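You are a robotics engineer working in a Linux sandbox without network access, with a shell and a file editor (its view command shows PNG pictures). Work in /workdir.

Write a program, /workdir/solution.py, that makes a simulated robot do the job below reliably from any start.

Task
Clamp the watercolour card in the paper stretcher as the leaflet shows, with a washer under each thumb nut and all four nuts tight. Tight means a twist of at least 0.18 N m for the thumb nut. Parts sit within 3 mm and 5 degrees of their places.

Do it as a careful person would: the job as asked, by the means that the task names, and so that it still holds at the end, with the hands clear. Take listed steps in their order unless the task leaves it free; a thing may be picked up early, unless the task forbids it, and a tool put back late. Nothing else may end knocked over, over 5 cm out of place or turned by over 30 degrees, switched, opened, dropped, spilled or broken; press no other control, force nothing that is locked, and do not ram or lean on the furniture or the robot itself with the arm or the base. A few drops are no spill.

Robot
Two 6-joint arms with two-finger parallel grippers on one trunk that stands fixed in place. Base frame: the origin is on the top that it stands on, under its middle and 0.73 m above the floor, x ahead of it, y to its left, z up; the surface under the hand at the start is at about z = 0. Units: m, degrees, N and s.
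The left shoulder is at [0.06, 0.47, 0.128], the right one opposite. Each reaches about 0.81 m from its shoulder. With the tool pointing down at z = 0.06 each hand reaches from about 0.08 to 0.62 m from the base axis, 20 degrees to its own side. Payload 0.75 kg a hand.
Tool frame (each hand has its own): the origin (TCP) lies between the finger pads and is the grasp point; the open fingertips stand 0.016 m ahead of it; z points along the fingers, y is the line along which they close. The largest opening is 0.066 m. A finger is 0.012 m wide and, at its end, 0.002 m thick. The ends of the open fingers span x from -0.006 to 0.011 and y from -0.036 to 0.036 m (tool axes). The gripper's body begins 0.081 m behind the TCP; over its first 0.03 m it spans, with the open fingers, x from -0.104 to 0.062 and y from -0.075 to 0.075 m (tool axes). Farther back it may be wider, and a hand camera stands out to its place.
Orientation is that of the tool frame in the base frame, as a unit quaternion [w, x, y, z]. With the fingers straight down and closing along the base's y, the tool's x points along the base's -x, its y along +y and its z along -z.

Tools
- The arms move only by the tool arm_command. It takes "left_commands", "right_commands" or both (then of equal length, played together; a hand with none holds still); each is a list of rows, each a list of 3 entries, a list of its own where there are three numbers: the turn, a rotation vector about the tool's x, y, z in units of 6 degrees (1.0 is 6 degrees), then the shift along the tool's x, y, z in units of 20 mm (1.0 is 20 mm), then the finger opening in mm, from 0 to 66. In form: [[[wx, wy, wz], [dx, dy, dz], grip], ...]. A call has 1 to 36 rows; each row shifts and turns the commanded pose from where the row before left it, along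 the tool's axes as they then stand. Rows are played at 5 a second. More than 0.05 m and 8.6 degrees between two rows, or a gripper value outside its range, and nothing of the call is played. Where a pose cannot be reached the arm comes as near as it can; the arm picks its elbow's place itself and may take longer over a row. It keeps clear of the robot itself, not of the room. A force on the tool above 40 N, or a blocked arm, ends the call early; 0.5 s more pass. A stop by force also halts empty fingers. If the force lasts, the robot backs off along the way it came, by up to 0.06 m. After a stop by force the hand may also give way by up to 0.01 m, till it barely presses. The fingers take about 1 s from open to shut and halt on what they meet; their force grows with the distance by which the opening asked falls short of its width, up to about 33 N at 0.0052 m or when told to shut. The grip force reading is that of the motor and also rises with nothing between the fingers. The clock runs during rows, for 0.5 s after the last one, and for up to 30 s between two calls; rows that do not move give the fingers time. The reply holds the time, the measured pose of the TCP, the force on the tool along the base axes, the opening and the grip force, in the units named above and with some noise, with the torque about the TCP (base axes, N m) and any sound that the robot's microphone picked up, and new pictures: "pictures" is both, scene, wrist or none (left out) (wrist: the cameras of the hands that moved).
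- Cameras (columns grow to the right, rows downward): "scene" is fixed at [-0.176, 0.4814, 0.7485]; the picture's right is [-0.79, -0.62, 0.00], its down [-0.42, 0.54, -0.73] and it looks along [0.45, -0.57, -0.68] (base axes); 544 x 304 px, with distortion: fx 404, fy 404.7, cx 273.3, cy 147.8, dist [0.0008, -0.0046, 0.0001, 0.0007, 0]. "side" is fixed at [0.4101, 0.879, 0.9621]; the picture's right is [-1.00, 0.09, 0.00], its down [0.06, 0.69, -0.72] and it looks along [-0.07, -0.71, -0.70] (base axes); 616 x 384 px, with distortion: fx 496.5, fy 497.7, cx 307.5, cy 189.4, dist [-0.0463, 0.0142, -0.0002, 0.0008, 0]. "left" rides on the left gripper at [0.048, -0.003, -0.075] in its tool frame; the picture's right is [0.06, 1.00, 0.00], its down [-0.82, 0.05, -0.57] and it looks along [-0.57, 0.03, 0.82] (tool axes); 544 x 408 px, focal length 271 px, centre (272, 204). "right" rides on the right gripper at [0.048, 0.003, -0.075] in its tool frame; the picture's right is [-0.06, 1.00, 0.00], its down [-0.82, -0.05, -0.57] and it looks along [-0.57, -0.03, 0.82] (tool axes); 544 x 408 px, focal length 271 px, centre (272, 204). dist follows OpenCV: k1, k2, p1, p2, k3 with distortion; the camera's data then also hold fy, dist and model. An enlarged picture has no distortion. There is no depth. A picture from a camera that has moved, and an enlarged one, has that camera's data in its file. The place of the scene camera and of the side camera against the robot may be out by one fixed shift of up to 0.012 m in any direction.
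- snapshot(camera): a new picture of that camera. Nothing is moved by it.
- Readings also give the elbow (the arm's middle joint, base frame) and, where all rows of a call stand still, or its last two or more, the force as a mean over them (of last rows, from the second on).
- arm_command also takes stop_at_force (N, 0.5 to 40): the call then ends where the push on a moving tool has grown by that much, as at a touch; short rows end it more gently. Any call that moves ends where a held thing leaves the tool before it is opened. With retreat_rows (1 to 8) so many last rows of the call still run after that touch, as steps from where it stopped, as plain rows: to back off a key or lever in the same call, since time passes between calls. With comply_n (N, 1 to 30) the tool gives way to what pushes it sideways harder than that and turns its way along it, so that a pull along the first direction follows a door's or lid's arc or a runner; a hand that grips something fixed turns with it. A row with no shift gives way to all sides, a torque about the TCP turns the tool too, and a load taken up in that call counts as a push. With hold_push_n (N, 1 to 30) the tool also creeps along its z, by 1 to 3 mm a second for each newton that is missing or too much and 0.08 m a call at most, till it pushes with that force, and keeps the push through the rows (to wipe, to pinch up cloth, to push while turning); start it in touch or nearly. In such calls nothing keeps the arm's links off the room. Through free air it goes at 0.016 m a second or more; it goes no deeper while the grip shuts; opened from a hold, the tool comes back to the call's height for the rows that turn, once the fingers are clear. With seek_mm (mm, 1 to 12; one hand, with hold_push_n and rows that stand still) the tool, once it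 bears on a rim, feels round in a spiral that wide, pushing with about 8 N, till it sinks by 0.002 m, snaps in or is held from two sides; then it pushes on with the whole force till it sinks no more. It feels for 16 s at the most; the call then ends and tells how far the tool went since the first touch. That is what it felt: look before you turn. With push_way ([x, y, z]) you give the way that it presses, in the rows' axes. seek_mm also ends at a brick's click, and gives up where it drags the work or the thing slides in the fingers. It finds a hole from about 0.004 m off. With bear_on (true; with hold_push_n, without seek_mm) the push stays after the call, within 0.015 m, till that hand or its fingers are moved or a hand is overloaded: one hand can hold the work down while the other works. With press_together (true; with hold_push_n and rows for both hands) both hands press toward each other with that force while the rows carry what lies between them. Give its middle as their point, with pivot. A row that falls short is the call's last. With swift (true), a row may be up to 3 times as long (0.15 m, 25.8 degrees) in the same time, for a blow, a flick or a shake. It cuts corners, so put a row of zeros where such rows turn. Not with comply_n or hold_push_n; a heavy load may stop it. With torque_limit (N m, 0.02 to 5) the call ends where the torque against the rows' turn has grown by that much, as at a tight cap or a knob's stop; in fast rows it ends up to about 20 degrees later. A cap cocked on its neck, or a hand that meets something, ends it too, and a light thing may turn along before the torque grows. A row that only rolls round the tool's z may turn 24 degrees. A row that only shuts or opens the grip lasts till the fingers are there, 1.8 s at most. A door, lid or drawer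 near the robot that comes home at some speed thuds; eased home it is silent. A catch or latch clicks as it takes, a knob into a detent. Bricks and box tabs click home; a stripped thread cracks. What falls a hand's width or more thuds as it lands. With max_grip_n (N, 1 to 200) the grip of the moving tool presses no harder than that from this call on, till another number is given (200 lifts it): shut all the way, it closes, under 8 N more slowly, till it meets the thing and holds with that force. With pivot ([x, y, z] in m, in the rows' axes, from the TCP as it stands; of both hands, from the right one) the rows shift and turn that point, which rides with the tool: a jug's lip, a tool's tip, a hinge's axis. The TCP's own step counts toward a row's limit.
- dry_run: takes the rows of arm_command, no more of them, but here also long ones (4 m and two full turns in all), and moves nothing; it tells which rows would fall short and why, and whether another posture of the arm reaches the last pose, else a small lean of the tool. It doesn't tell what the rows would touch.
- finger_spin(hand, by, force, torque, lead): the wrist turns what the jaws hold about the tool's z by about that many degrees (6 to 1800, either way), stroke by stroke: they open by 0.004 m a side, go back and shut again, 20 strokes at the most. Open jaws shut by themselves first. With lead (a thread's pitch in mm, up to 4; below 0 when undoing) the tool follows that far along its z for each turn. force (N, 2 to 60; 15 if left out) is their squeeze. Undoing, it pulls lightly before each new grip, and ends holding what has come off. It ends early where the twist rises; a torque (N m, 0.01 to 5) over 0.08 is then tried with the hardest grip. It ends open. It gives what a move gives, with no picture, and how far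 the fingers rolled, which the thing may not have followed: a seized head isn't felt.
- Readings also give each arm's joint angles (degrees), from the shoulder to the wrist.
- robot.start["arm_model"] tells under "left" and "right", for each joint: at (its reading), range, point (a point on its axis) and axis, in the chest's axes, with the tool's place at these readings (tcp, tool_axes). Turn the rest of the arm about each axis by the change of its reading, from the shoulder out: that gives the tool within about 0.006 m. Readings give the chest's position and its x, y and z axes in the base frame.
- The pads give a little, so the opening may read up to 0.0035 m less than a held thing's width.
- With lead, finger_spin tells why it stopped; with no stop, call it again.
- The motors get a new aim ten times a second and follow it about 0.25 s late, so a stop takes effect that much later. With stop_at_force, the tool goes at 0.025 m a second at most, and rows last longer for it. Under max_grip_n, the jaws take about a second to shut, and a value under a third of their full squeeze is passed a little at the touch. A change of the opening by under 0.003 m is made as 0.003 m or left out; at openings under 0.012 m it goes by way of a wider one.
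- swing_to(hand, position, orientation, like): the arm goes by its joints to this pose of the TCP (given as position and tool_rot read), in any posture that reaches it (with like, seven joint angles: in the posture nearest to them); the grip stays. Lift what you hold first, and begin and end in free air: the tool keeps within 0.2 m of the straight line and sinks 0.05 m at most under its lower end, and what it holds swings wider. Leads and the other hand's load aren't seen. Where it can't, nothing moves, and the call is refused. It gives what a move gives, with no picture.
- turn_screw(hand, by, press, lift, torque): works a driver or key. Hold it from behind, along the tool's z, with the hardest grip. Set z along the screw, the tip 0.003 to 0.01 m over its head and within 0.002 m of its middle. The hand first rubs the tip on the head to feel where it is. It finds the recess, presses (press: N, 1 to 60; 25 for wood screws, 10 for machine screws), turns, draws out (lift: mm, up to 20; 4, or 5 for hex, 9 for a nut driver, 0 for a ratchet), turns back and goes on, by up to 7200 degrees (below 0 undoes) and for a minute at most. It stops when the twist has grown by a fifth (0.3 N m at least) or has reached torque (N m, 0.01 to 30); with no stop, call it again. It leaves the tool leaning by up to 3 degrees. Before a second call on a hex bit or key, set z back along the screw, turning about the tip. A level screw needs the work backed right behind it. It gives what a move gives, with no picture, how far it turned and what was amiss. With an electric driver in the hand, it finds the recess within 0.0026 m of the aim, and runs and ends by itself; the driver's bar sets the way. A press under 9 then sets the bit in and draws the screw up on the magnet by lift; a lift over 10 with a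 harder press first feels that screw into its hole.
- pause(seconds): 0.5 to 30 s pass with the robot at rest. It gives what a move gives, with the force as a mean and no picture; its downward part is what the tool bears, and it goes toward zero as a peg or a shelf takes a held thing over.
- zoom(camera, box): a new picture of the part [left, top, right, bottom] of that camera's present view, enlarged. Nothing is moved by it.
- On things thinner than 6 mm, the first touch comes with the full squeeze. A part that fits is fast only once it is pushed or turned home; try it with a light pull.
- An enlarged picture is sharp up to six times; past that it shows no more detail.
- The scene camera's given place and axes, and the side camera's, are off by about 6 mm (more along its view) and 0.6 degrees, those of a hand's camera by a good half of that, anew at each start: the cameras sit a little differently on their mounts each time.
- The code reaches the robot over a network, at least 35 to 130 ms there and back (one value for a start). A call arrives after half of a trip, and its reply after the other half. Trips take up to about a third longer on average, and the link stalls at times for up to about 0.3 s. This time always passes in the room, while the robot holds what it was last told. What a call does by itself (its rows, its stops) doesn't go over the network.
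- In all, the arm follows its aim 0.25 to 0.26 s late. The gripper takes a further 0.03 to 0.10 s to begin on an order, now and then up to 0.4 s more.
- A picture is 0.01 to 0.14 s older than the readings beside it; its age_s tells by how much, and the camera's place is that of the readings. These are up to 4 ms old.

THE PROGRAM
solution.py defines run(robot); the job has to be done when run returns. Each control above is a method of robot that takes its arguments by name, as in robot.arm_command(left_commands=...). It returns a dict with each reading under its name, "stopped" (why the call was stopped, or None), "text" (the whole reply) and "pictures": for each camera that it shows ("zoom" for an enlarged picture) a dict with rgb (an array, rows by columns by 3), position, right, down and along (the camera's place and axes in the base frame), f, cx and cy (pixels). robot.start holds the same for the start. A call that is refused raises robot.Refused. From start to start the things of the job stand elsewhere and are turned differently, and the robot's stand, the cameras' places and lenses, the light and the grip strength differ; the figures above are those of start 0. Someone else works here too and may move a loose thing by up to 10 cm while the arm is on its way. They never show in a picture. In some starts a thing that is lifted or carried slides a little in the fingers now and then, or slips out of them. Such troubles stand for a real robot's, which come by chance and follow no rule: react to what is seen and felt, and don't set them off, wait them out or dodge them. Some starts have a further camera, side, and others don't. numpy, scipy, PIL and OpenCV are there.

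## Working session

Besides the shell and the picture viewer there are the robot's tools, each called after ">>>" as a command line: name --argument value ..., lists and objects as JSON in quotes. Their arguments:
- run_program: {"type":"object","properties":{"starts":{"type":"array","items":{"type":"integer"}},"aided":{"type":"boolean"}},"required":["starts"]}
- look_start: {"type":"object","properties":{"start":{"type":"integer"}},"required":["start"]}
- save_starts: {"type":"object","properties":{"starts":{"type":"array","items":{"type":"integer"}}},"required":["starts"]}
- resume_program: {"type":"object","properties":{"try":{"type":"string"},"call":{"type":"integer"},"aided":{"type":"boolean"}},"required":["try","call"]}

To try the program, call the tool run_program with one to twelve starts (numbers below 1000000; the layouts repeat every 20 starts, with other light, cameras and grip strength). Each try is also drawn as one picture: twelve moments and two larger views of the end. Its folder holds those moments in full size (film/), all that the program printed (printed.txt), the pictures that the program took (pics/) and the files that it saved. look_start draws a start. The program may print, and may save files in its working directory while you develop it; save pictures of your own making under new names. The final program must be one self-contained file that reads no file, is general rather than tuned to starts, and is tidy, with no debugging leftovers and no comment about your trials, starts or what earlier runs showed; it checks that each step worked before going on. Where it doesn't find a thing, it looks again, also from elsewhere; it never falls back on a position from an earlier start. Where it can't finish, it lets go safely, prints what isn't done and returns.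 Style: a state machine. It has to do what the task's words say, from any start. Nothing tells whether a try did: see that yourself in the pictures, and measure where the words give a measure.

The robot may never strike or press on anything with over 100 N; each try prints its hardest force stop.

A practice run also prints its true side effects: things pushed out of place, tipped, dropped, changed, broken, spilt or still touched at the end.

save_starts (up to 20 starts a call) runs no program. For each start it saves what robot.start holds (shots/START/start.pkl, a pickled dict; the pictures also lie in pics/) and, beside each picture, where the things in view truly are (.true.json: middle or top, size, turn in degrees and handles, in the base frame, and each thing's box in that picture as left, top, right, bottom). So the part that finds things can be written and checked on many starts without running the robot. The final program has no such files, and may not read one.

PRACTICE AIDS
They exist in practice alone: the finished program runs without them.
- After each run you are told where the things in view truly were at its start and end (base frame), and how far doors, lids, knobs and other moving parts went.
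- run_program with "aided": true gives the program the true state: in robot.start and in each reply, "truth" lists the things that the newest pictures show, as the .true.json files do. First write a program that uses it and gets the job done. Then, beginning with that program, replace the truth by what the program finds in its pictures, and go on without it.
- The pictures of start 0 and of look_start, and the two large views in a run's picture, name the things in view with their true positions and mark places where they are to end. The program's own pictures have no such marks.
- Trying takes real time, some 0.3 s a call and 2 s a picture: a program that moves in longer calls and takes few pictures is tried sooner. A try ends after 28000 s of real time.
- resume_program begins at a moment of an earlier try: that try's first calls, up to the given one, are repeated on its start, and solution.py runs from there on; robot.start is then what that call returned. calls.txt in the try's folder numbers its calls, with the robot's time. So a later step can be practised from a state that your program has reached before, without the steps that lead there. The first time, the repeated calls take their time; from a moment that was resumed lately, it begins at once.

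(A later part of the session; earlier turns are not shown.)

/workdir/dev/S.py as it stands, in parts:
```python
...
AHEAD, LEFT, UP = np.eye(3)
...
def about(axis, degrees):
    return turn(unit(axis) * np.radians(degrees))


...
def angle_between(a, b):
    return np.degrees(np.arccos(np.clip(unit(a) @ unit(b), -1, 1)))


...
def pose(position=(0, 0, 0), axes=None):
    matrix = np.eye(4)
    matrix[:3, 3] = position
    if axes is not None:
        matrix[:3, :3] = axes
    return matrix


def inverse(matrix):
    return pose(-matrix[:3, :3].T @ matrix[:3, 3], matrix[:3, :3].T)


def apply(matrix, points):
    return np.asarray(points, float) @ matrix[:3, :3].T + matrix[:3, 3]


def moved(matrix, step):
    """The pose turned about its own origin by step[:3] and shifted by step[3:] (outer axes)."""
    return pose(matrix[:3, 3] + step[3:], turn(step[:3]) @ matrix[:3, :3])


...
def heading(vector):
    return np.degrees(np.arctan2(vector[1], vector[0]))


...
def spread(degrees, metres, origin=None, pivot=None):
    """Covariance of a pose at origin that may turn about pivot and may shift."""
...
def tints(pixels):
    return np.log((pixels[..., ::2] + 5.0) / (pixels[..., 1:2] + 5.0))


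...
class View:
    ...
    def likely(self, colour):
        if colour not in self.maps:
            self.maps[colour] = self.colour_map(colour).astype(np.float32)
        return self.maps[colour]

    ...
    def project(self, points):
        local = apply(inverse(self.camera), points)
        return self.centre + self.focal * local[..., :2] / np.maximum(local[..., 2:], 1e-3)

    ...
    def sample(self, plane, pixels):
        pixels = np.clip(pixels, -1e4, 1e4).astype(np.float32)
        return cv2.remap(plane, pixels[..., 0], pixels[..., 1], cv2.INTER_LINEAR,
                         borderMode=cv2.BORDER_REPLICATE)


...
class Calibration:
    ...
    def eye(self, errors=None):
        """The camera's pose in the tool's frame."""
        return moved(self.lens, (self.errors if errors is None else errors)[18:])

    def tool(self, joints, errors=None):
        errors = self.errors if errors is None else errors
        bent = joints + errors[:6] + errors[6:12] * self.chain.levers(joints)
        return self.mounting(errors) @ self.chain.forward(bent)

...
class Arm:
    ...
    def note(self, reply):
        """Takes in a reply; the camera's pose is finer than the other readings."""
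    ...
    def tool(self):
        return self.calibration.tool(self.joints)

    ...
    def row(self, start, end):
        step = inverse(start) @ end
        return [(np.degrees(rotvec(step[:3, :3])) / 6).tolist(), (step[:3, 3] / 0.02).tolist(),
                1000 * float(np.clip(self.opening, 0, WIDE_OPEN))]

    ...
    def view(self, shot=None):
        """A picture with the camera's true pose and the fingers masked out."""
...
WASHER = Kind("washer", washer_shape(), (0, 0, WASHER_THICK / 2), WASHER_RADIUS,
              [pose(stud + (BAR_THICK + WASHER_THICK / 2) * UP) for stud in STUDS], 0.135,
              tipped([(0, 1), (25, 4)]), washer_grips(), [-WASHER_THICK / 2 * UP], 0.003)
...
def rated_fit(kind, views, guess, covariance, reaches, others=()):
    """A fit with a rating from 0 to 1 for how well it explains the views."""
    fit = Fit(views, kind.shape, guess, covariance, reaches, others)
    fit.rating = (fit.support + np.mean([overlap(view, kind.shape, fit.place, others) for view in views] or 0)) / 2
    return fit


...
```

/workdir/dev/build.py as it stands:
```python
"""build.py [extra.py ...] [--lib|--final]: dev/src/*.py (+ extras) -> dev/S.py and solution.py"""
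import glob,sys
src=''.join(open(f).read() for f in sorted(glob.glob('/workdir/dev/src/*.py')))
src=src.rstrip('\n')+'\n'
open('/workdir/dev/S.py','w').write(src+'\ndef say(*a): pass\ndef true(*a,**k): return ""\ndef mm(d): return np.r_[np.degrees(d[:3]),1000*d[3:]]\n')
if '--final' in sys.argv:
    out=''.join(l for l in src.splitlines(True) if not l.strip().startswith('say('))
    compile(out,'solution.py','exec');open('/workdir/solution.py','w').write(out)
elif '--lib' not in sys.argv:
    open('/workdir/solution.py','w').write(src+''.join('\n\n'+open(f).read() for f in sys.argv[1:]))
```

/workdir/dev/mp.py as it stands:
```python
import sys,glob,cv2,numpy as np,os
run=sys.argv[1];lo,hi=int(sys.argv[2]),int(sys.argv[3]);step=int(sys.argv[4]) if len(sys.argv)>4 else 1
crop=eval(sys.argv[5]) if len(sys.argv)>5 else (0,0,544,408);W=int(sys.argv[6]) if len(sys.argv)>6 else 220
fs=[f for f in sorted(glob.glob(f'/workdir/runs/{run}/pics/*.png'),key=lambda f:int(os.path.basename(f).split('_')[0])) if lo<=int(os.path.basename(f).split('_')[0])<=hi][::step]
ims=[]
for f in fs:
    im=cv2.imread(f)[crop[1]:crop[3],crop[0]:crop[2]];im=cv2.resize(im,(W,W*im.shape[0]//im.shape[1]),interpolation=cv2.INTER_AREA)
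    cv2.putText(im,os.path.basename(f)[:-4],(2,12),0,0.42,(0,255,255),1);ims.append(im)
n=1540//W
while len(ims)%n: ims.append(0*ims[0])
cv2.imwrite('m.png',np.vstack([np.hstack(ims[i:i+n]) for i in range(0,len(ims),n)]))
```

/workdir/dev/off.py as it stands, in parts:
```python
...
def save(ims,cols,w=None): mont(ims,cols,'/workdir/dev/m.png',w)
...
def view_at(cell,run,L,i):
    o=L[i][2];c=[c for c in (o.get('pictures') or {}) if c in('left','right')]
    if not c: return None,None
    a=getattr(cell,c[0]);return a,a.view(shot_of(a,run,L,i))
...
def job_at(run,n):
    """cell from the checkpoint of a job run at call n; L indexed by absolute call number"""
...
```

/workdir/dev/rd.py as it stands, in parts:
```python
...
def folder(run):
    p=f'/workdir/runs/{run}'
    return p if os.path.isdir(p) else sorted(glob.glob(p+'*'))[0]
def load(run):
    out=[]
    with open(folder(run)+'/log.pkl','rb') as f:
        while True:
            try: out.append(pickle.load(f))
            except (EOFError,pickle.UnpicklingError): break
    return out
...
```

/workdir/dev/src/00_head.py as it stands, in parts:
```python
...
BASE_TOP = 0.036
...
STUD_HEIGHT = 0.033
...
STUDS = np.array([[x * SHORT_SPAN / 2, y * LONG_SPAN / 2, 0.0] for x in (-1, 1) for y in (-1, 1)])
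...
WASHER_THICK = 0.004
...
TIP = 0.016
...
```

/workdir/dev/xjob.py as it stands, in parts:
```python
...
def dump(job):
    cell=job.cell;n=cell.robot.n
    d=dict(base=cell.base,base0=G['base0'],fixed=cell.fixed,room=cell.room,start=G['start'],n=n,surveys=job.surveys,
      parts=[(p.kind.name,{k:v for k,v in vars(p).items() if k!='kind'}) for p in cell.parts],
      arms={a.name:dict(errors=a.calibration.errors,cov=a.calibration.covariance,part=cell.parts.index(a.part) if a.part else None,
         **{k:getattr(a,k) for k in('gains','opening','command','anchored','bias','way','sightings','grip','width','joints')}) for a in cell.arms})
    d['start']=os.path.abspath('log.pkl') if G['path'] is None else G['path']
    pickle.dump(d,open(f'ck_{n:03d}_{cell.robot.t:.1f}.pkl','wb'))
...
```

View /workdir/dev/m.png

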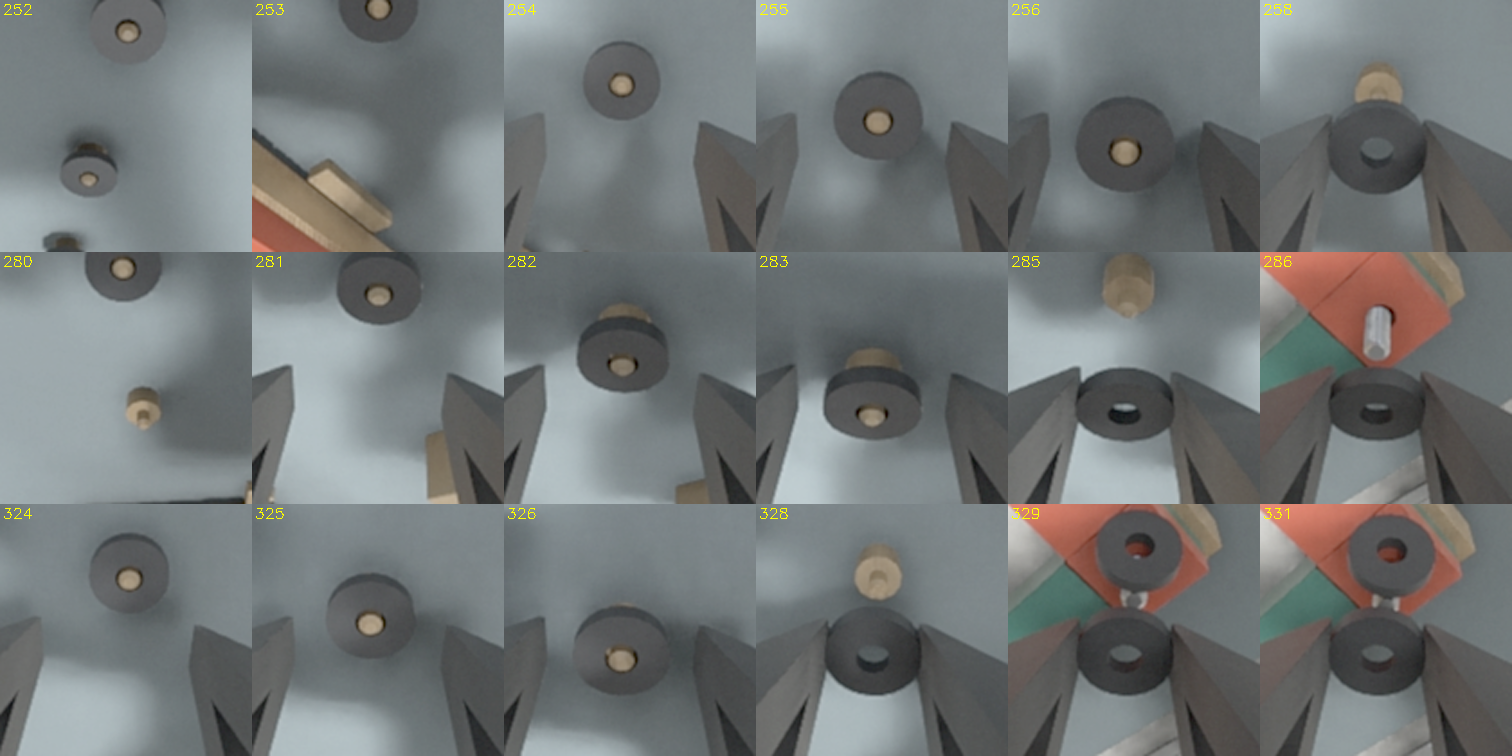

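```bash
cd /workdir/dev && grep -n "def tidied" -A16 src/*.py | cut -d- -f3- ; python3 mp.py 029_start101 440 498 1 "(172,70,372,240)" 154; cat off.py
```

```text
src/75_plan.py:10:def tidied(kind, place):
    """A measured pose without the slight lean that is only noise; round parts get a level y axis."""
    axis = place[:3, 2] * (np.sign(place[2, 2]) if kind is WASHER else 1)
    level = {WASHER: 14, NUT: 7}.get(kind, 2.5)
    for upright in (UP, -UP):
        axis = upright if angle_between(axis, upright) < level else axis
    if not kind.radius:
        return pose(place[:3, 3], swing(place[:3, 2], axis) @ place[:3, :3])
    return pose(place[:3, 3], about(UP, heading(axis)) @ about(LEFT, angle_between(axis, UP)))


def cheapest(options, default=None):
    return min(options, key=lambda option: option[0], default=default)


class Move:
    """One arm takes a part in one grip and brings it to a goal: a seat, a place to rest, or the other hand."""
"""offline helpers: rebuild shots from a run folder"""
import sys,pickle,time,glob; sys.path.insert(0,'/workdir/dev')
from S import *; import S; from rd import load,folder; from viz import *; from mont import mont; from dbg import mm,wrap; import truth
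np.set_printoptions(precision=2,suppress=True,linewidth=220)
class Fake:
    def __init__(s,start): s.start=start
def with_rgb(run,i,o):
    d=folder(run)
    for c,p in (o.get('pictures') or {}).items():
        if 'png' in p: p['rgb']=cv2.imdecode(p['png'],1)
        if 'rgb' not in p: p['rgb']=cv2.imread(f'{d}/pics/{i:03d}_{c}.png')[...,::-1].copy()
    return o
def shot_of(arm,run,L,i):
    arm.note(with_rgb(run,i,L[i][2]));return arm.shot()
def cell_from(d):
    cell=Cell(Fake(d['start']));cell.base=d['base'];cell.fixed=surroundings(cell.base,[a.chain.shoulder for a in cell.arms])
    for a in cell.arms:a.calibration.errors=d['cal'][a.name]
    return cell
def save(ims,cols,w=None): mont(ims,cols,'/workdir/dev/m.png',w)
def cell_ck(run,tag='survey'):
    d=pickle.load(open(folder(run)+f'/ck_{tag}.pkl','rb'));cell=Cell(Fake(d['start']));cell.base=d['base'];cell.fixed=surroundings(cell.base,[a.chain.shoulder for a in cell.arms])
    for a in cell.arms:a.calibration.errors=d['arms'][a.name]['errors'];a.calibration.covariance=d['arms'][a.name]['cov'];a.sightings=d['arms'][a.name]['sightings']
    for n,v in d['parts']:
        p=Part([k for k in KINDS if k.name==n][0],v['place']);vars(p).update(v);cell.parts.append(p)
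    return cell
def view_at(cell,run,L,i):
    o=L[i][2];c=[c for c in (o.get('pictures') or {}) if c in('left','right')]
    if not c: return None,None
    a=getattr(cell,c[0]);return a,a.view(shot_of(a,run,L,i))
def ortho(view,base,z,x0,x1,y0,y1,res):
    xs=np.arange(x1,x0,-res);ys=np.arange(y1,y0,-res)
    P=apply(base,np.stack([*np.meshgrid(xs,ys,indexing='ij'),np.full((len(xs),len(ys)),z-BASE_TOP)],-1))
    px=view.project(P);im=np.ascontiguousarray(np.clip(view.sample(view.image,px),0,255)[...,::-1].astype(np.uint8))*view.shows(px)[...,None].astype(np.uint8)
    for v in np.arange(np.ceil(x0/.05)*.05,x1,.05): cv2.line(im,(0,int((x1-v)/res)),(8,int((x1-v)/res)),(0,0,255),1);cv2.putText(im,'%.0f'%(v*1000),(10,int((x1-v)/res)+4),0,.35,(0,0,255),1)
    for v in np.arange(np.ceil(y0/.05)*.05,y1,.05): cv2.line(im,(int((y1-v)/res),0),(int((y1-v)/res),8),(0,0,255),1);cv2.putText(im,'%.0f'%(v*1000),(int((y1-v)/res)-10,20),0,.35,(0,0,255),1)
    return im
def job_at(run,n):
    """cell from the checkpoint of a job run at call n; L indexed by absolute call number"""
    d=pickle.load(open(sorted(glob.glob(folder(run)+f'/ck_{n:03d}_*.pkl'))[0],'rb'))
    cell=Cell(Fake(pickle.load(open(d['start'],'rb'))[2]));cell.base=d['base'];cell.fixed=d['fixed'];cell.room=d.get('room',d['fixed'])
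    for a in cell.arms:
        s=dict(d['arms'][a.name]);a.calibration.errors=s.pop('errors');a.calibration.covariance=s.pop('cov');s.pop('part');vars(a).update(s)
    for k,v in d['parts']:
        p=Part([x for x in KINDS if x.name==k][0],v['place']);vars(p).update(v);cell.parts.append(p)
    return cell
```

View /workdir/dev/m.png

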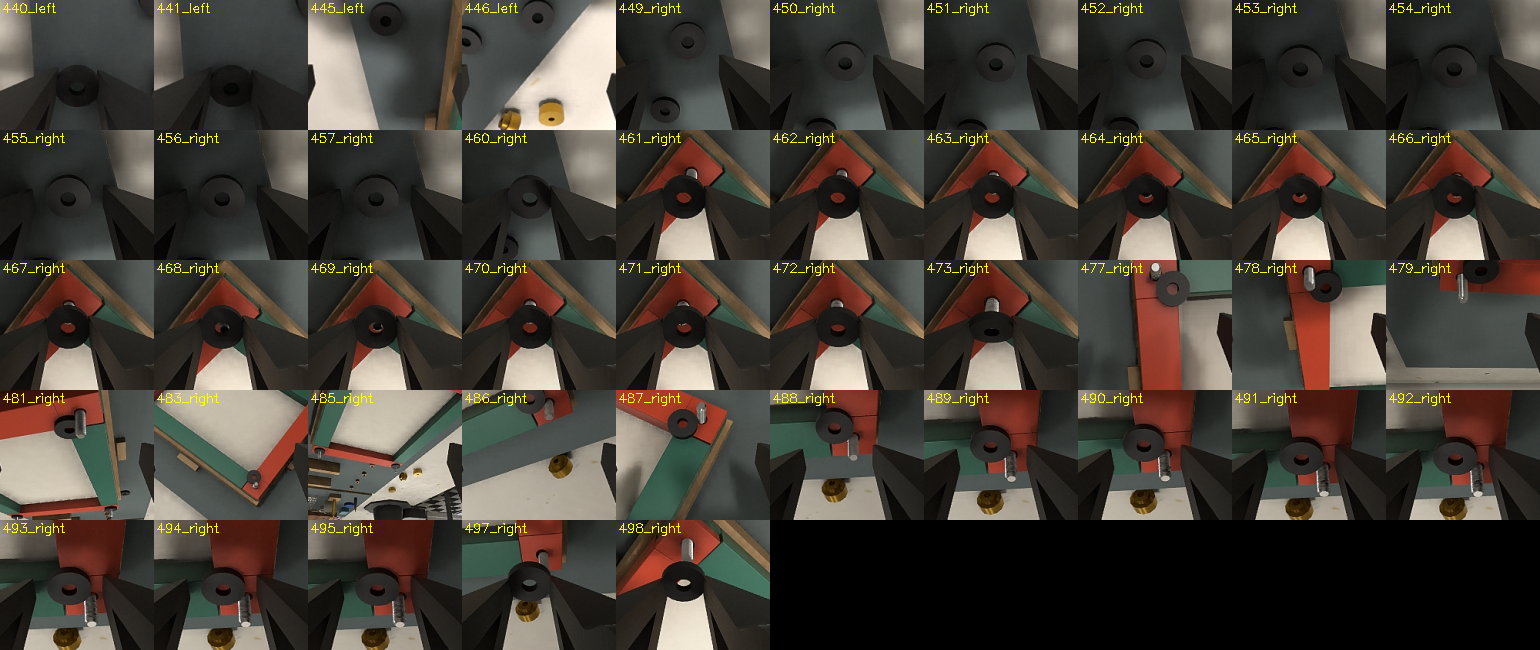

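```bash
cd /workdir/dev && python3 build.py --lib && cat rd.py | head -30; cat > mk_w.py <<'E'
"""collect held-washer frames (view, tool, true place) from aided runs"""
from off import *
import os
out=[]
for d in sorted(glob.glob('/workdir/runs/02[678]_start*')):
    run=os.path.basename(d);K=int(run.split('start')[1])
    cks=sorted(glob.glob(d+'/ck_*.pkl'))
    if not cks: continue
    n0=int(os.path.basename(cks[0]).split('_')[1]);cell=job_at(run,n0);base0=pickle.load(open(cks[0],'rb'))['base0']
    W=base0@inverse(pose([0.36,truth.yb(K),BASE_TOP]))
    L=load(run)
    for i in range(n0,len(L)):
        o=L[i][2];c=[c for c in (o.get('pictures') or {}) if c in('left','right')]
        if not c or not 0.017<o[c[0]+'_finger_gap']<0.0215: continue
        a=getattr(cell,c[0]);a.note(o)
        T=[t for t in o.get('truth') or [] if t['name']=='washer' and np.linalg.norm(apply(W,t['centre'])-apply(a.tool,TIP*UP))<0.008]
        if not T: continue
        out.append(dict(run=run,i=i,arm=c[0],pic={k:v for k,v in o['pictures'][c[0]].items() if k!='rgb'},joints=a.joints,gap=a.gap,centre=apply(W,T[0]['centre']),tilt=T[0]['tilt'],n0=n0))
    print(run,len(out),flush=True);del L
pickle.dump(out,open('w_frames.pkl','wb'))
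print(np.bincount([int(f['tilt']) if f['tilt']<90 else 180-int(f['tilt']) for f in out]))
E
time python3 mk_w.py | tail -4
```

```text
import pickle,os,glob
def folder(run):
    p=f'/workdir/runs/{run}'
    return p if os.path.isdir(p) else sorted(glob.glob(p+'*'))[0]
def load(run):
    out=[]
    with open(folder(run)+'/log.pkl','rb') as f:
        while True:
            try: out.append(pickle.load(f))
            except (EOFError,pickle.UnpicklingError): break
    return out
def extra(o):
    return [l for l in o['text'].split('\n') if not (l.startswith(('left_','right_','chest','time_s')))]
028_start71 1373
028_start75 1428
028_start76 1495
[623 405  38  27  17   5   7  17  16  23  23  33  44  22  27   9  12  11  15  16  27  14  31  19   9   5]
real	0m15.591s
user	0m10.129s
sys	0m3.924s
```

```bash
cd /workdir/dev && cat > t_wtilt.py <<'E'
from off import *
F=pickle.load(open('w_frames.pkl','rb'));cells={}
def frame(f):
    if f['run'] not in cells: cells[f['run']]=job_at(f['run'],f['n0'])
    a=getattr(cells[f['run']],f['arm']);p=dict(f['pic']);p['rgb']=cv2.imdecode(p['png'],1)
    a.joints,a.gap=f['joints'],f['gap'];return a,a.view((p,f['joints'],f['gap']))
def level_place(a,f):
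    c=apply(inverse(a.tool),f['centre'])*(1,0,1)
    return pose(apply(a.tool,c),about(UP,heading(a.tool[:3,1])-90))
if __name__=='__main__':
    D=[-24,-16,-8,0,8,16,24];R=[];sel=[f for f in F if f['tilt']<=2][::4]
    for f in sel:
        a,v=frame(f);P=level_place(a,f);axes=np.kron(np.eye(2),a.tool[:3,:3]);row=[]
        for d in D:
            g=moved(P,np.r_[np.radians(d)*a.tool[:3,1],0,0,0])
            fit=rated_fit(WASHER,[v],g,axes@spread((1,1,3),(0.003,0.0005,0.003))@axes.T,(14,8,4,3))
            row.append((fit.support,fit.rating,*(1000*(fit.place[:3,3]-P[:3,3])@a.tool[:3,:3])))
        R.append((angle_between(P[:3,2],v.camera[:3,3]-P[:3,3]),np.array(row)))
    pickle.dump((sel,R),open('w_res.pkl','wb'))
    th=np.array([r[0] for r in R]);A=np.array([r[1] for r in R])
    print(len(sel),'view angle',np.percentile(th,[0,10,50,90,100]))
    for k,name in((0,'support'),(1,'rating')):
        print(name,'level',np.percentile(A[:,3,k],[1,10,50,90]))
        for j,d in enumerate(D): print(d,np.percentile(A[:,j,k]-A[:,3,k],[1,10,50,90,99,100]),'shift',np.median(A[:,j,2:],0))
E
time python3 t_wtilt.py
```

```text
267 view angle [ 8.22 25.62 30.45 43.5  49.82]
support level [0.67 0.77 0.87 0.92]
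-24 [-0.38 -0.29 -0.11 -0.    0.11  0.27] shift [-1.46  0.    3.04]
-16 [-0.36 -0.29 -0.13  0.01  0.11  0.19] shift [-0.94 -0.02  2.32]
-8 [-0.23 -0.17 -0.12 -0.06  0.05  0.12] shift [-1.47  0.    2.36]
0 [0. 0. 0. 0. 0. 0.] shift [-0.34 -0.01  0.16]
8 [-0.19 -0.16 -0.12 -0.06 -0.03 -0.  ] shift [ 1.19 -0.   -2.94]
16 [-0.51 -0.38 -0.26 -0.14 -0.08 -0.03] shift [ 2.27 -0.02 -5.56]
24 [-0.6  -0.51 -0.4  -0.28 -0.17 -0.04] shift [ 0.78  0.   -1.64]
rating level [0.52 0.73 0.85 0.93]
-24 [-0.2  -0.16 -0.06 -0.    0.05  0.14] shift [-1.46  0.    3.04]
-16 [-0.19 -0.16 -0.07  0.    0.05  0.11] shift [-0.94 -0.02  2.32]
-8 [-0.12 -0.09 -0.06 -0.03  0.01  0.08] shift [-1.47  0.    2.36]
0 [0. 0. 0. 0. 0. 0.] shift [-0.34 -0.01  0.16]
8 [-0.1  -0.09 -0.06 -0.03 -0.01  0.  ] shift [ 1.19 -0.   -2.94]
16 [-0.34 -0.24 -0.13 -0.07 -0.02 -0.02] shift [ 2.27 -0.02 -5.56]
24 [-0.42 -0.36 -0.26 -0.15 -0.09  0.01] shift [ 0.78  0.   -1.64]
real	0m45.447s
user	0m44.217s
sys	0m1.300s
```

```bash
cd /workdir/runs && grep -h "inspect washer" 02[678]_*/out.txt | sed 's/.*tilt \([0-9]*\) \([0-9.]*\).*/\1 \2/' | awk '{t=$1>90?180-$1:$1; h[int(t/3)*3]++} END{for(k in h) print k,h[k]}' | sort -n | tr '\n' ';'; echo; grep -H "inspect washer" 02[678]_*/out.txt | awk '{for(i=1;i<=NF;i++) if($i=="tilt" && $(i+1)>9 && $(i+1)<171) print}' | cut -c1-150; grep -c "washer is not at its place" 02[678]_*/out.txt | grep -v ":0"; grep -h TROUBLE 02[78]_*/out.txt | cut -c1-70 | sort | uniq -c | sort -rn
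```

```text
0 89;3 40;6 17;9 1;12 1;24 1;
028_start71/out.txt:   inspect washer [300.76 138.35  21.86] tilt 12 0.72 [0.85 0.73]
028_start71/out.txt:   inspect washer [301.6  252.09  22.18] tilt 26 0.70 [0.85 0.59]
      4 TROUBLE the washer has been moved
      4 TROUBLE the thumb nut has been moved
      4 TROUBLE the thumb nut cannot be put there as it is held
      3 TROUBLE there is no room for the hand as it holds the thumb nut
      3 TROUBLE the card has been moved
      2 TROUBLE there is no room for the hand as it holds the washer
      2 TROUBLE a thumb nut is not where it was seen
      1 TROUBLE the thumb nut does not go onto its stud
      1 TROUBLE the right arm was stopped: stopped in row 5 (right hand): the 
      1 TROUBLE the left arm was stopped: stopped in row 5 (left hand): the he
      1 TROUBLE the left arm was stopped on its way
      1 TROUBLE the left arm cannot reach that far
```

```bash
cd /workdir/dev && cat > t_wstud.py <<'E'
from t_wtilt import *
def feature(v,P,h):
    ring=np.array([about(UP,a)[:,0] for a in range(0,360,30)])
    green=v.image[...,1]
    def level(pts): return v.sample(green,v.project(apply(P,pts))[None])[0]
    tip=level(np.r_[0.0018*ring,0.0008*ring]+h*UP);face=level(0.007*ring+WASHER_THICK/2*UP)
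    return (np.percentile(tip,30)+5)/(np.median(face)+5),np.percentile(tip,30),np.median(face)
rows=[];ims=[]
for f in F:
    if f['tilt']>6: continue
    if f['run'] not in cells: frame(f)
    cell=cells[f['run']];q=apply(inverse(cell.base),f['centre'])
    if np.linalg.norm(STUDS[:,:2]-q[:2],axis=1).min()>0.006: continue
    h=STUD_HEIGHT-q[2]
    if not(h>0.005 or (h<-0.002 and f['i']%3==0)): continue
    a,v=frame(f);P=level_place(a,f);axes=np.kron(np.eye(2),a.tool[:3,:3])
    fit=rated_fit(WASHER,[v],P,axes@spread((1,1,3),(0.003,0.0005,0.003))@axes.T,(14,8,4,3))
    hh=h if h>0 else 0.009
    r=feature(v,fit.place,hh);rows.append((h,*r,angle_between(P[:3,2],v.camera[:3,3]-P[:3,3])))
    if (h>0.007 and r[0]<1.7) or (h<0 and r[0]>1.3):
        c=v.project(apply(fit.place,hh*UP));x,y=v.project(fit.place[:3,3]).astype(int)
        im=cv2.resize((255*(np.clip(v.image,0,255)/255)**.6).astype(np.uint8)[y-40:y+40,x-40:x+40,::-1],(200,200));cv2.circle(im,tuple(((c-(x-40,y-40)+.5)*2.5).astype(int)),12,(0,255,255),1)
        cv2.putText(im,'%s %d h%.0f %.2f'%(f['run'][-2:],f['i'],h*1000,r[0]),(2,12),0,.45,(0,255,255),1);ims.append(im)
rows=np.array(rows)
for lo,hi in((-1,0),(0.005,0.007),(0.007,0.01),(0.01,1)):
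    s=rows[(rows[:,0]>lo)&(rows[:,0]<=hi)];print(lo,hi,len(s),np.percentile(s[:,1],[0,2,10,50,90,98,100]),np.percentile(s[:,3],[0,50,100]))
save(ims[:28],7)
E
time python3 t_wstud.py
```

```text
-1 0 222 [0.52 0.61 0.77 1.02 1.26 1.53 5.  ] [ 7.81 18.22 40.07]
0.005 0.007 4 [3.22 3.26 3.4  3.89 4.45 4.61 4.65] [12.35 20.3  45.4 ]
0.007 0.01 13 [2.21 2.32 2.69 3.69 5.31 5.59 5.61] [11.28 18.78 32.64]
0.01 1 55 [1.71 1.88 2.34 3.64 5.11 5.65 5.71] [ 8.29 18.52 33.61]
real	0m26.464s
user	0m24.716s
sys	0m1.586s
```

View /workdir/dev/m.png

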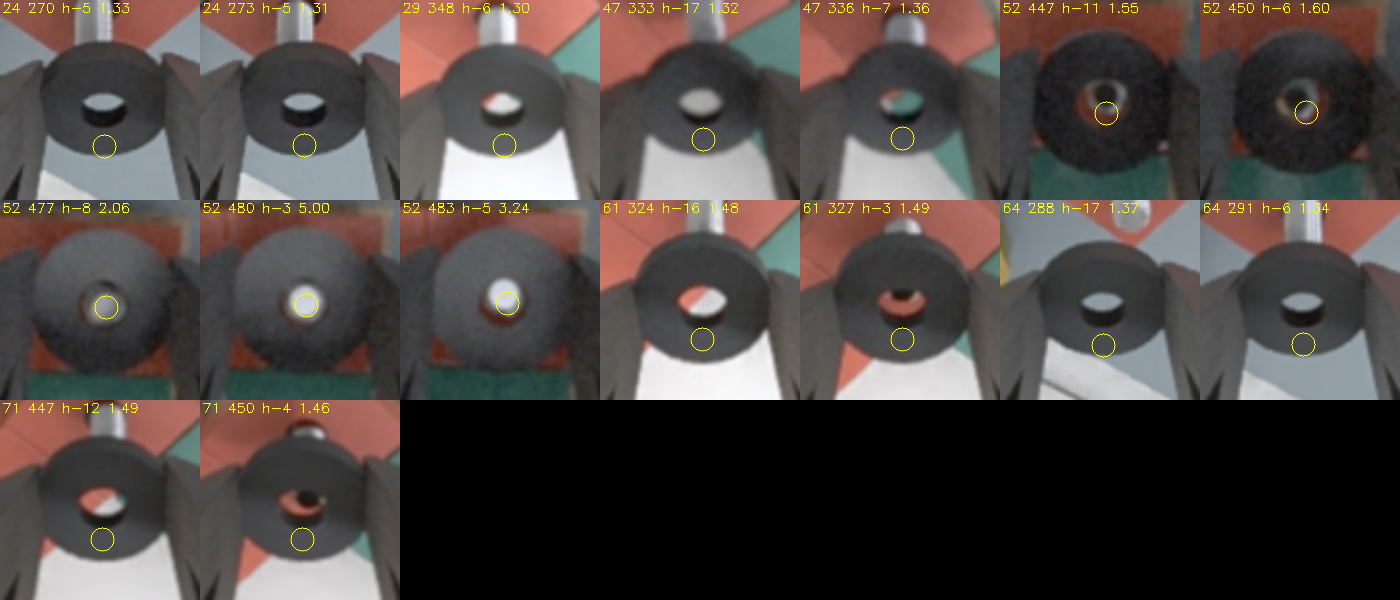

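```bash
cd /workdir/dev && cat ed.py | head -20; for r in 028_start71 028_start75 027_start42; do grep -B9 "TROUBLE the thumb nut cannot be put" ../runs/$r/out.txt | cut -c1-190 | grep -v "^--" | grep "move\|grip\|lifted\|check"; done; grep -h -B6 "no room for the hand" ../runs/02[78]*/out.txt | cut -c1-170 | grep -v "check\|at grasp\|shut gap"
```

```text
def sub(path, old, new):
    path='/workdir/dev/src/'+path if not path.startswith('/') else path
    s=open(path).read()
    assert s.count(old)==1,(path,old,s.count(old))
    open(path,'w').write(s.replace(old,new))
def cut(path, start, end, new):
    """replace from start marker up to (not including) end marker (None = end of file)"""
    path='/workdir/dev/src/'+path if not path.startswith('/') else path
    s=open(path).read()
    assert s.count(start)==1,(path,start,s.count(start))
    i=s.index(start);j=len(s) if end is None else s.index(end,i+1)
    open(path,'w').write(s[:i]+new+s[j:])
   check thumb nut 0.58 0.23 [-0.09 -0.   -0.05  2.76  0.27 -0.22]     TRUE err [3.7 2.6 1.5]  tilt 90/90 [0.219, 0.169, 0.024] #722
   check thumb nut 0.56 0.19 [-0.07  0.   -0.14  0.45  0.   -0.62]     TRUE err [4.1 2.6 0.9]  tilt 90/90 [0.219, 0.169, 0.024] #724
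   check thumb nut 0.60 0.28 [-0.33 -0.   -0.25 -0.13 -0.45 -0.59]     TRUE err [4.  2.1 0.3]  tilt 90/90 [0.219, 0.169, 0.024] #725
   grip thumb nut 0.75 0.65 0.24 [-0.36 14.02 -0.26  1.56 -0.15  2.95] gap 23.1
   lifted TRUE err [ 4.4 -1.9 -0.7]  tilt 103/90 [0.217, 0.169, 0.054] #727
   check thumb nut 0.76 0.56 [ 0.01  0.01 -1.31  0.13 -0.02 -0.08]     TRUE err [1.5 0.9 0.3]  tilt 90/90 [0.248, 0.207, 0.024] #837
   check thumb nut 0.72 0.43 [ 0.13  0.01 -1.2  -0.28  0.25 -0.1 ]     TRUE err [1.2 1.2 0.2]  tilt 90/90 [0.248, 0.207, 0.024] #838
   check thumb nut 0.68 0.36 [ 0.17  0.02 -1.39 -0.07 -0.22 -0.11]     TRUE err [1.1 1.  0. ]  tilt 90/90 [0.248, 0.207, 0.024] #839
   grip thumb nut 0.91 0.87 0.60 [ 0.82  6.72 -0.29 -0.51  0.16  2.61] gap 23.1
   lifted TRUE err [ 1.   2.9 -2.9]  tilt 97/90 [0.247, 0.206, 0.053] #841
   check thumb nut 0.66 0.35 [-0.04 -0.   -0.26  0.25  0.45 -0.43]     TRUE err [ 1.5 -0.4  0.5]  tilt 91/90 [0.255, 0.221, 0.024] #659
   check thumb nut 0.59 0.23 [-0.17 -0.01 -0.25  0.07 -0.2  -0.69]     TRUE err [ 1.6 -0.6 -0.2]  tilt 91/90 [0.255, 0.221, 0.024] #660
   check thumb nut 0.62 0.29 [-0.39 -0.02 -0.51 -0.25 -0.17 -0.08]     TRUE err [ 1.3 -0.7 -0.2]  tilt 91/90 [0.255, 0.221, 0.024] #661
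   grip thumb nut 0.84 0.74 0.47 [-0.04  8.86 -0.47  0.02 -0.09  4.76] gap 23.1
   lifted TRUE err [ 1.4 -2.9 -4.9]  tilt 99/90 [0.253, 0.218, 0.056] #663
   check thumb nut 0.56 0.23 [-0.16 -0.33 -0.07  0.27  1.46 -0.24]     TRUE err [-0.1  1.7  2.3]  tilt 47/47 [0.189, -0.082, 0.011] #712
   check thumb nut 0.58 0.22 [ 0.04 -0.34  0.13 -0.16  0.19 -0.51]     TRUE err [-0.3  1.9  1.8]  tilt 47/47 [0.189, -0.082, 0.011] #716
   check thumb nut 0.58 0.22 [-0.13 -0.25 -0.06  0.1  -0.19 -0.31]     TRUE err [-0.2  1.7  1.5]  tilt 47/47 [0.189, -0.082, 0.011] #721
   grip thumb nut 0.88 0.80 0.43 [-0.47  9.16  0.69 -1.49 -0.02  5.45] gap 23.0
   lifted TRUE err [-0.7  3.3 -3.8]  tilt 56/47 [0.188, -0.084, 0.038] #723
   grip thumb nut 0.93 0.99 0.98 [-0.38  0.5  -0.13  0.07 -0.11 -0.35] gap 23.0
   lifted TRUE err [-1.4 -0.2  0.3]  tilt 53/52 [0.19, 0.304, 0.043] #699
[699 t=1560 r=1117 c=132] PUT_DOWN 
   grip thumb nut 0.97 1.00 1.00 [-0.04 -0.36 -0.03  0.25 -0.01 -0.42] gap 23.0
TROUBLE there is no room for the hand as it holds the thumb nut
--
   grip washer 0.90 0.79 0.67 [ -0.25 -18.74  -0.01  -1.36   0.03   2.52] gap 18.7
   lifted TRUE err [ 1.6 -1.3 -3.2]  tilt 19/0 [0.301, 0.249, 0.051] #269
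[269 t=696 r=538 c=99] PUT_DOWN 
   grip washer 0.90 0.80 0.65 [-0.03 -4.15 -0.02 -0.21  0.02  0.33] gap 18.7
TROUBLE there is no room for the hand as it holds the washer
--
   grip thumb nut 0.89 0.89 0.88 [ 0.1   0.1   0.07 -1.25 -0.14 -0.13] gap 24.5
   lifted TRUE err [ 0.1 -1.  -0. ]  tilt 89/89 [0.217, 0.17, 0.054] #743
[743 t=1761 r=1253 c=145] PUT_DOWN 
   grip thumb nut 0.97 1.00 1.00 [ 0.26  0.13  0.23  0.36 -0.02 -0.47] gap 24.5
TROUBLE there is no room for the hand as it holds the thumb nut
--
   grip washer 0.83 0.81 0.67 [ -0.16 -18.53  -0.04  -1.43   0.01   1.6 ] gap 18.0
   lifted TRUE err [ 1.5 -1.2 -2.5]  tilt 19/0 [0.3, 0.307, 0.053] #457
[457 t=966 r=704 c=95] PUT_DOWN 
   grip washer 0.77 0.81 0.66 [ 0.09 -4.15  0.14 -0.19  0.1   0.42] gap 18.0
TROUBLE there is no room for the hand as it holds the washer
--
   grip thumb nut 0.95 0.97 0.96 [-0.09 -2.83  0.03  1.13 -0.05 -2.39] gap 22.9
   lifted TRUE err [-0.3 -0.3  0.8]  tilt 30/28 [0.19, -0.052, 0.035] #502
[502 t=1339 r=890 c=123] PUT_DOWN 
   grip thumb nut 0.96 0.99 0.99 [ 0.49  1.49  1.23 -0.08 -0.19  0.4 ] gap 22.9
TROUBLE there is no room for the hand as it holds the thumb nut
```

```bash
cd /workdir/dev && cat > t_npale.py <<'E'
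from off import *
import os
ims=[];keep=[]
for run,ns in(('028_start71',(720,721,725,727,839,841)),('028_start75',(657,658,661,663)),('027_start42',(710,711,721,723))):
    L=load(run);n0=max(n for n in(int(os.path.basename(f).split('_')[1]) for f in glob.glob(folder(run)+'/ck_*.pkl')) if n<ns[0]);cell=job_at(run,n0)
    for n in ns:
        a,v=view_at(cell,run,L,n)
        if v is None: continue
        W=pickle.load(open(glob.glob(folder(run)+'/ck_*.pkl')[0],'rb'))['base0']@inverse(pose([0.36,truth.yb(int(run.split('start')[1])),BASE_TOP]))
        T=[apply(W,t['centre']) for t in L[n][2]['truth'] if t['name']=='thumb nut'];c=min(T,key=lambda c:np.linalg.norm(c-a.tool[:3,3]))
        x,y=np.clip(v.project(c).astype(int),55,(489,353))
        im=np.clip(v.image,0,255).astype(np.uint8)[y-55:y+55,x-55:x+55,::-1];m=np.repeat((255*v.likely('brass'))[y-55:y+55,x-55:x+55,None],3,2).astype(np.uint8)
        im=cv2.resize(np.vstack([im,m]),(220,440),interpolation=cv2.INTER_NEAREST);cv2.putText(im,f'{run[-2:]} {n}',(2,12),0,.45,(0,255,255),1);ims.append(im)
        if n in(727,841,663,723): print(run,n,[(v.image[y+dy,x].round(),tints(v.image[y+dy,x])) for dy in(-30,-20,0,20)])
save(ims,7)
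E
python3 t_npale.py
```

```text
028_start71 727 [(array([106., 122., 132.], dtype=float32), array([-0.13,  0.08], dtype=float32)), (array([131., 102.,  34.], dtype=float32), array([ 0.24, -1.  ], dtype=float32)), (array([154., 120.,  41.], dtype=float32), array([ 0.24, -1.  ], dtype=float32)), (array([85., 71., 35.], dtype=float32), array([ 0.17, -0.63], dtype=float32))]
028_start71 841 [(array([210., 177.,  74.], dtype=float32), array([ 0.17, -0.83], dtype=float32)), (array([241., 214.,  99.], dtype=float32), array([ 0.12, -0.74], dtype=float32)), (array([243., 219., 101.], dtype=float32), array([ 0.1 , -0.74], dtype=float32)), (array([35., 33., 27.], dtype=float32), array([ 0.04, -0.18], dtype=float32))]
028_start75 663 [(array([170., 139.,  52.], dtype=float32), array([ 0.2 , -0.93], dtype=float32)), (array([185., 149.,  52.], dtype=float32), array([ 0.21, -0.99], dtype=float32)), (array([228., 196.,  78.], dtype=float32), array([ 0.15, -0.88], dtype=float32)), (array([143., 144.,  82.], dtype=float32), array([-0.  , -0.54], dtype=float32))]
027_start42 723 [(array([128., 127., 127.], dtype=float32), array([0.01, 0.  ], dtype=float32)), (array([105.,  80.,  26.], dtype=float32), array([ 0.26, -1.01], dtype=float32)), (array([121.,  91.,  28.], dtype=float32), array([ 0.27, -1.06], dtype=float32)), (array([147., 132., 106.], dtype=float32), array([ 0.11, -0.2 ], dtype=float32))]
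```

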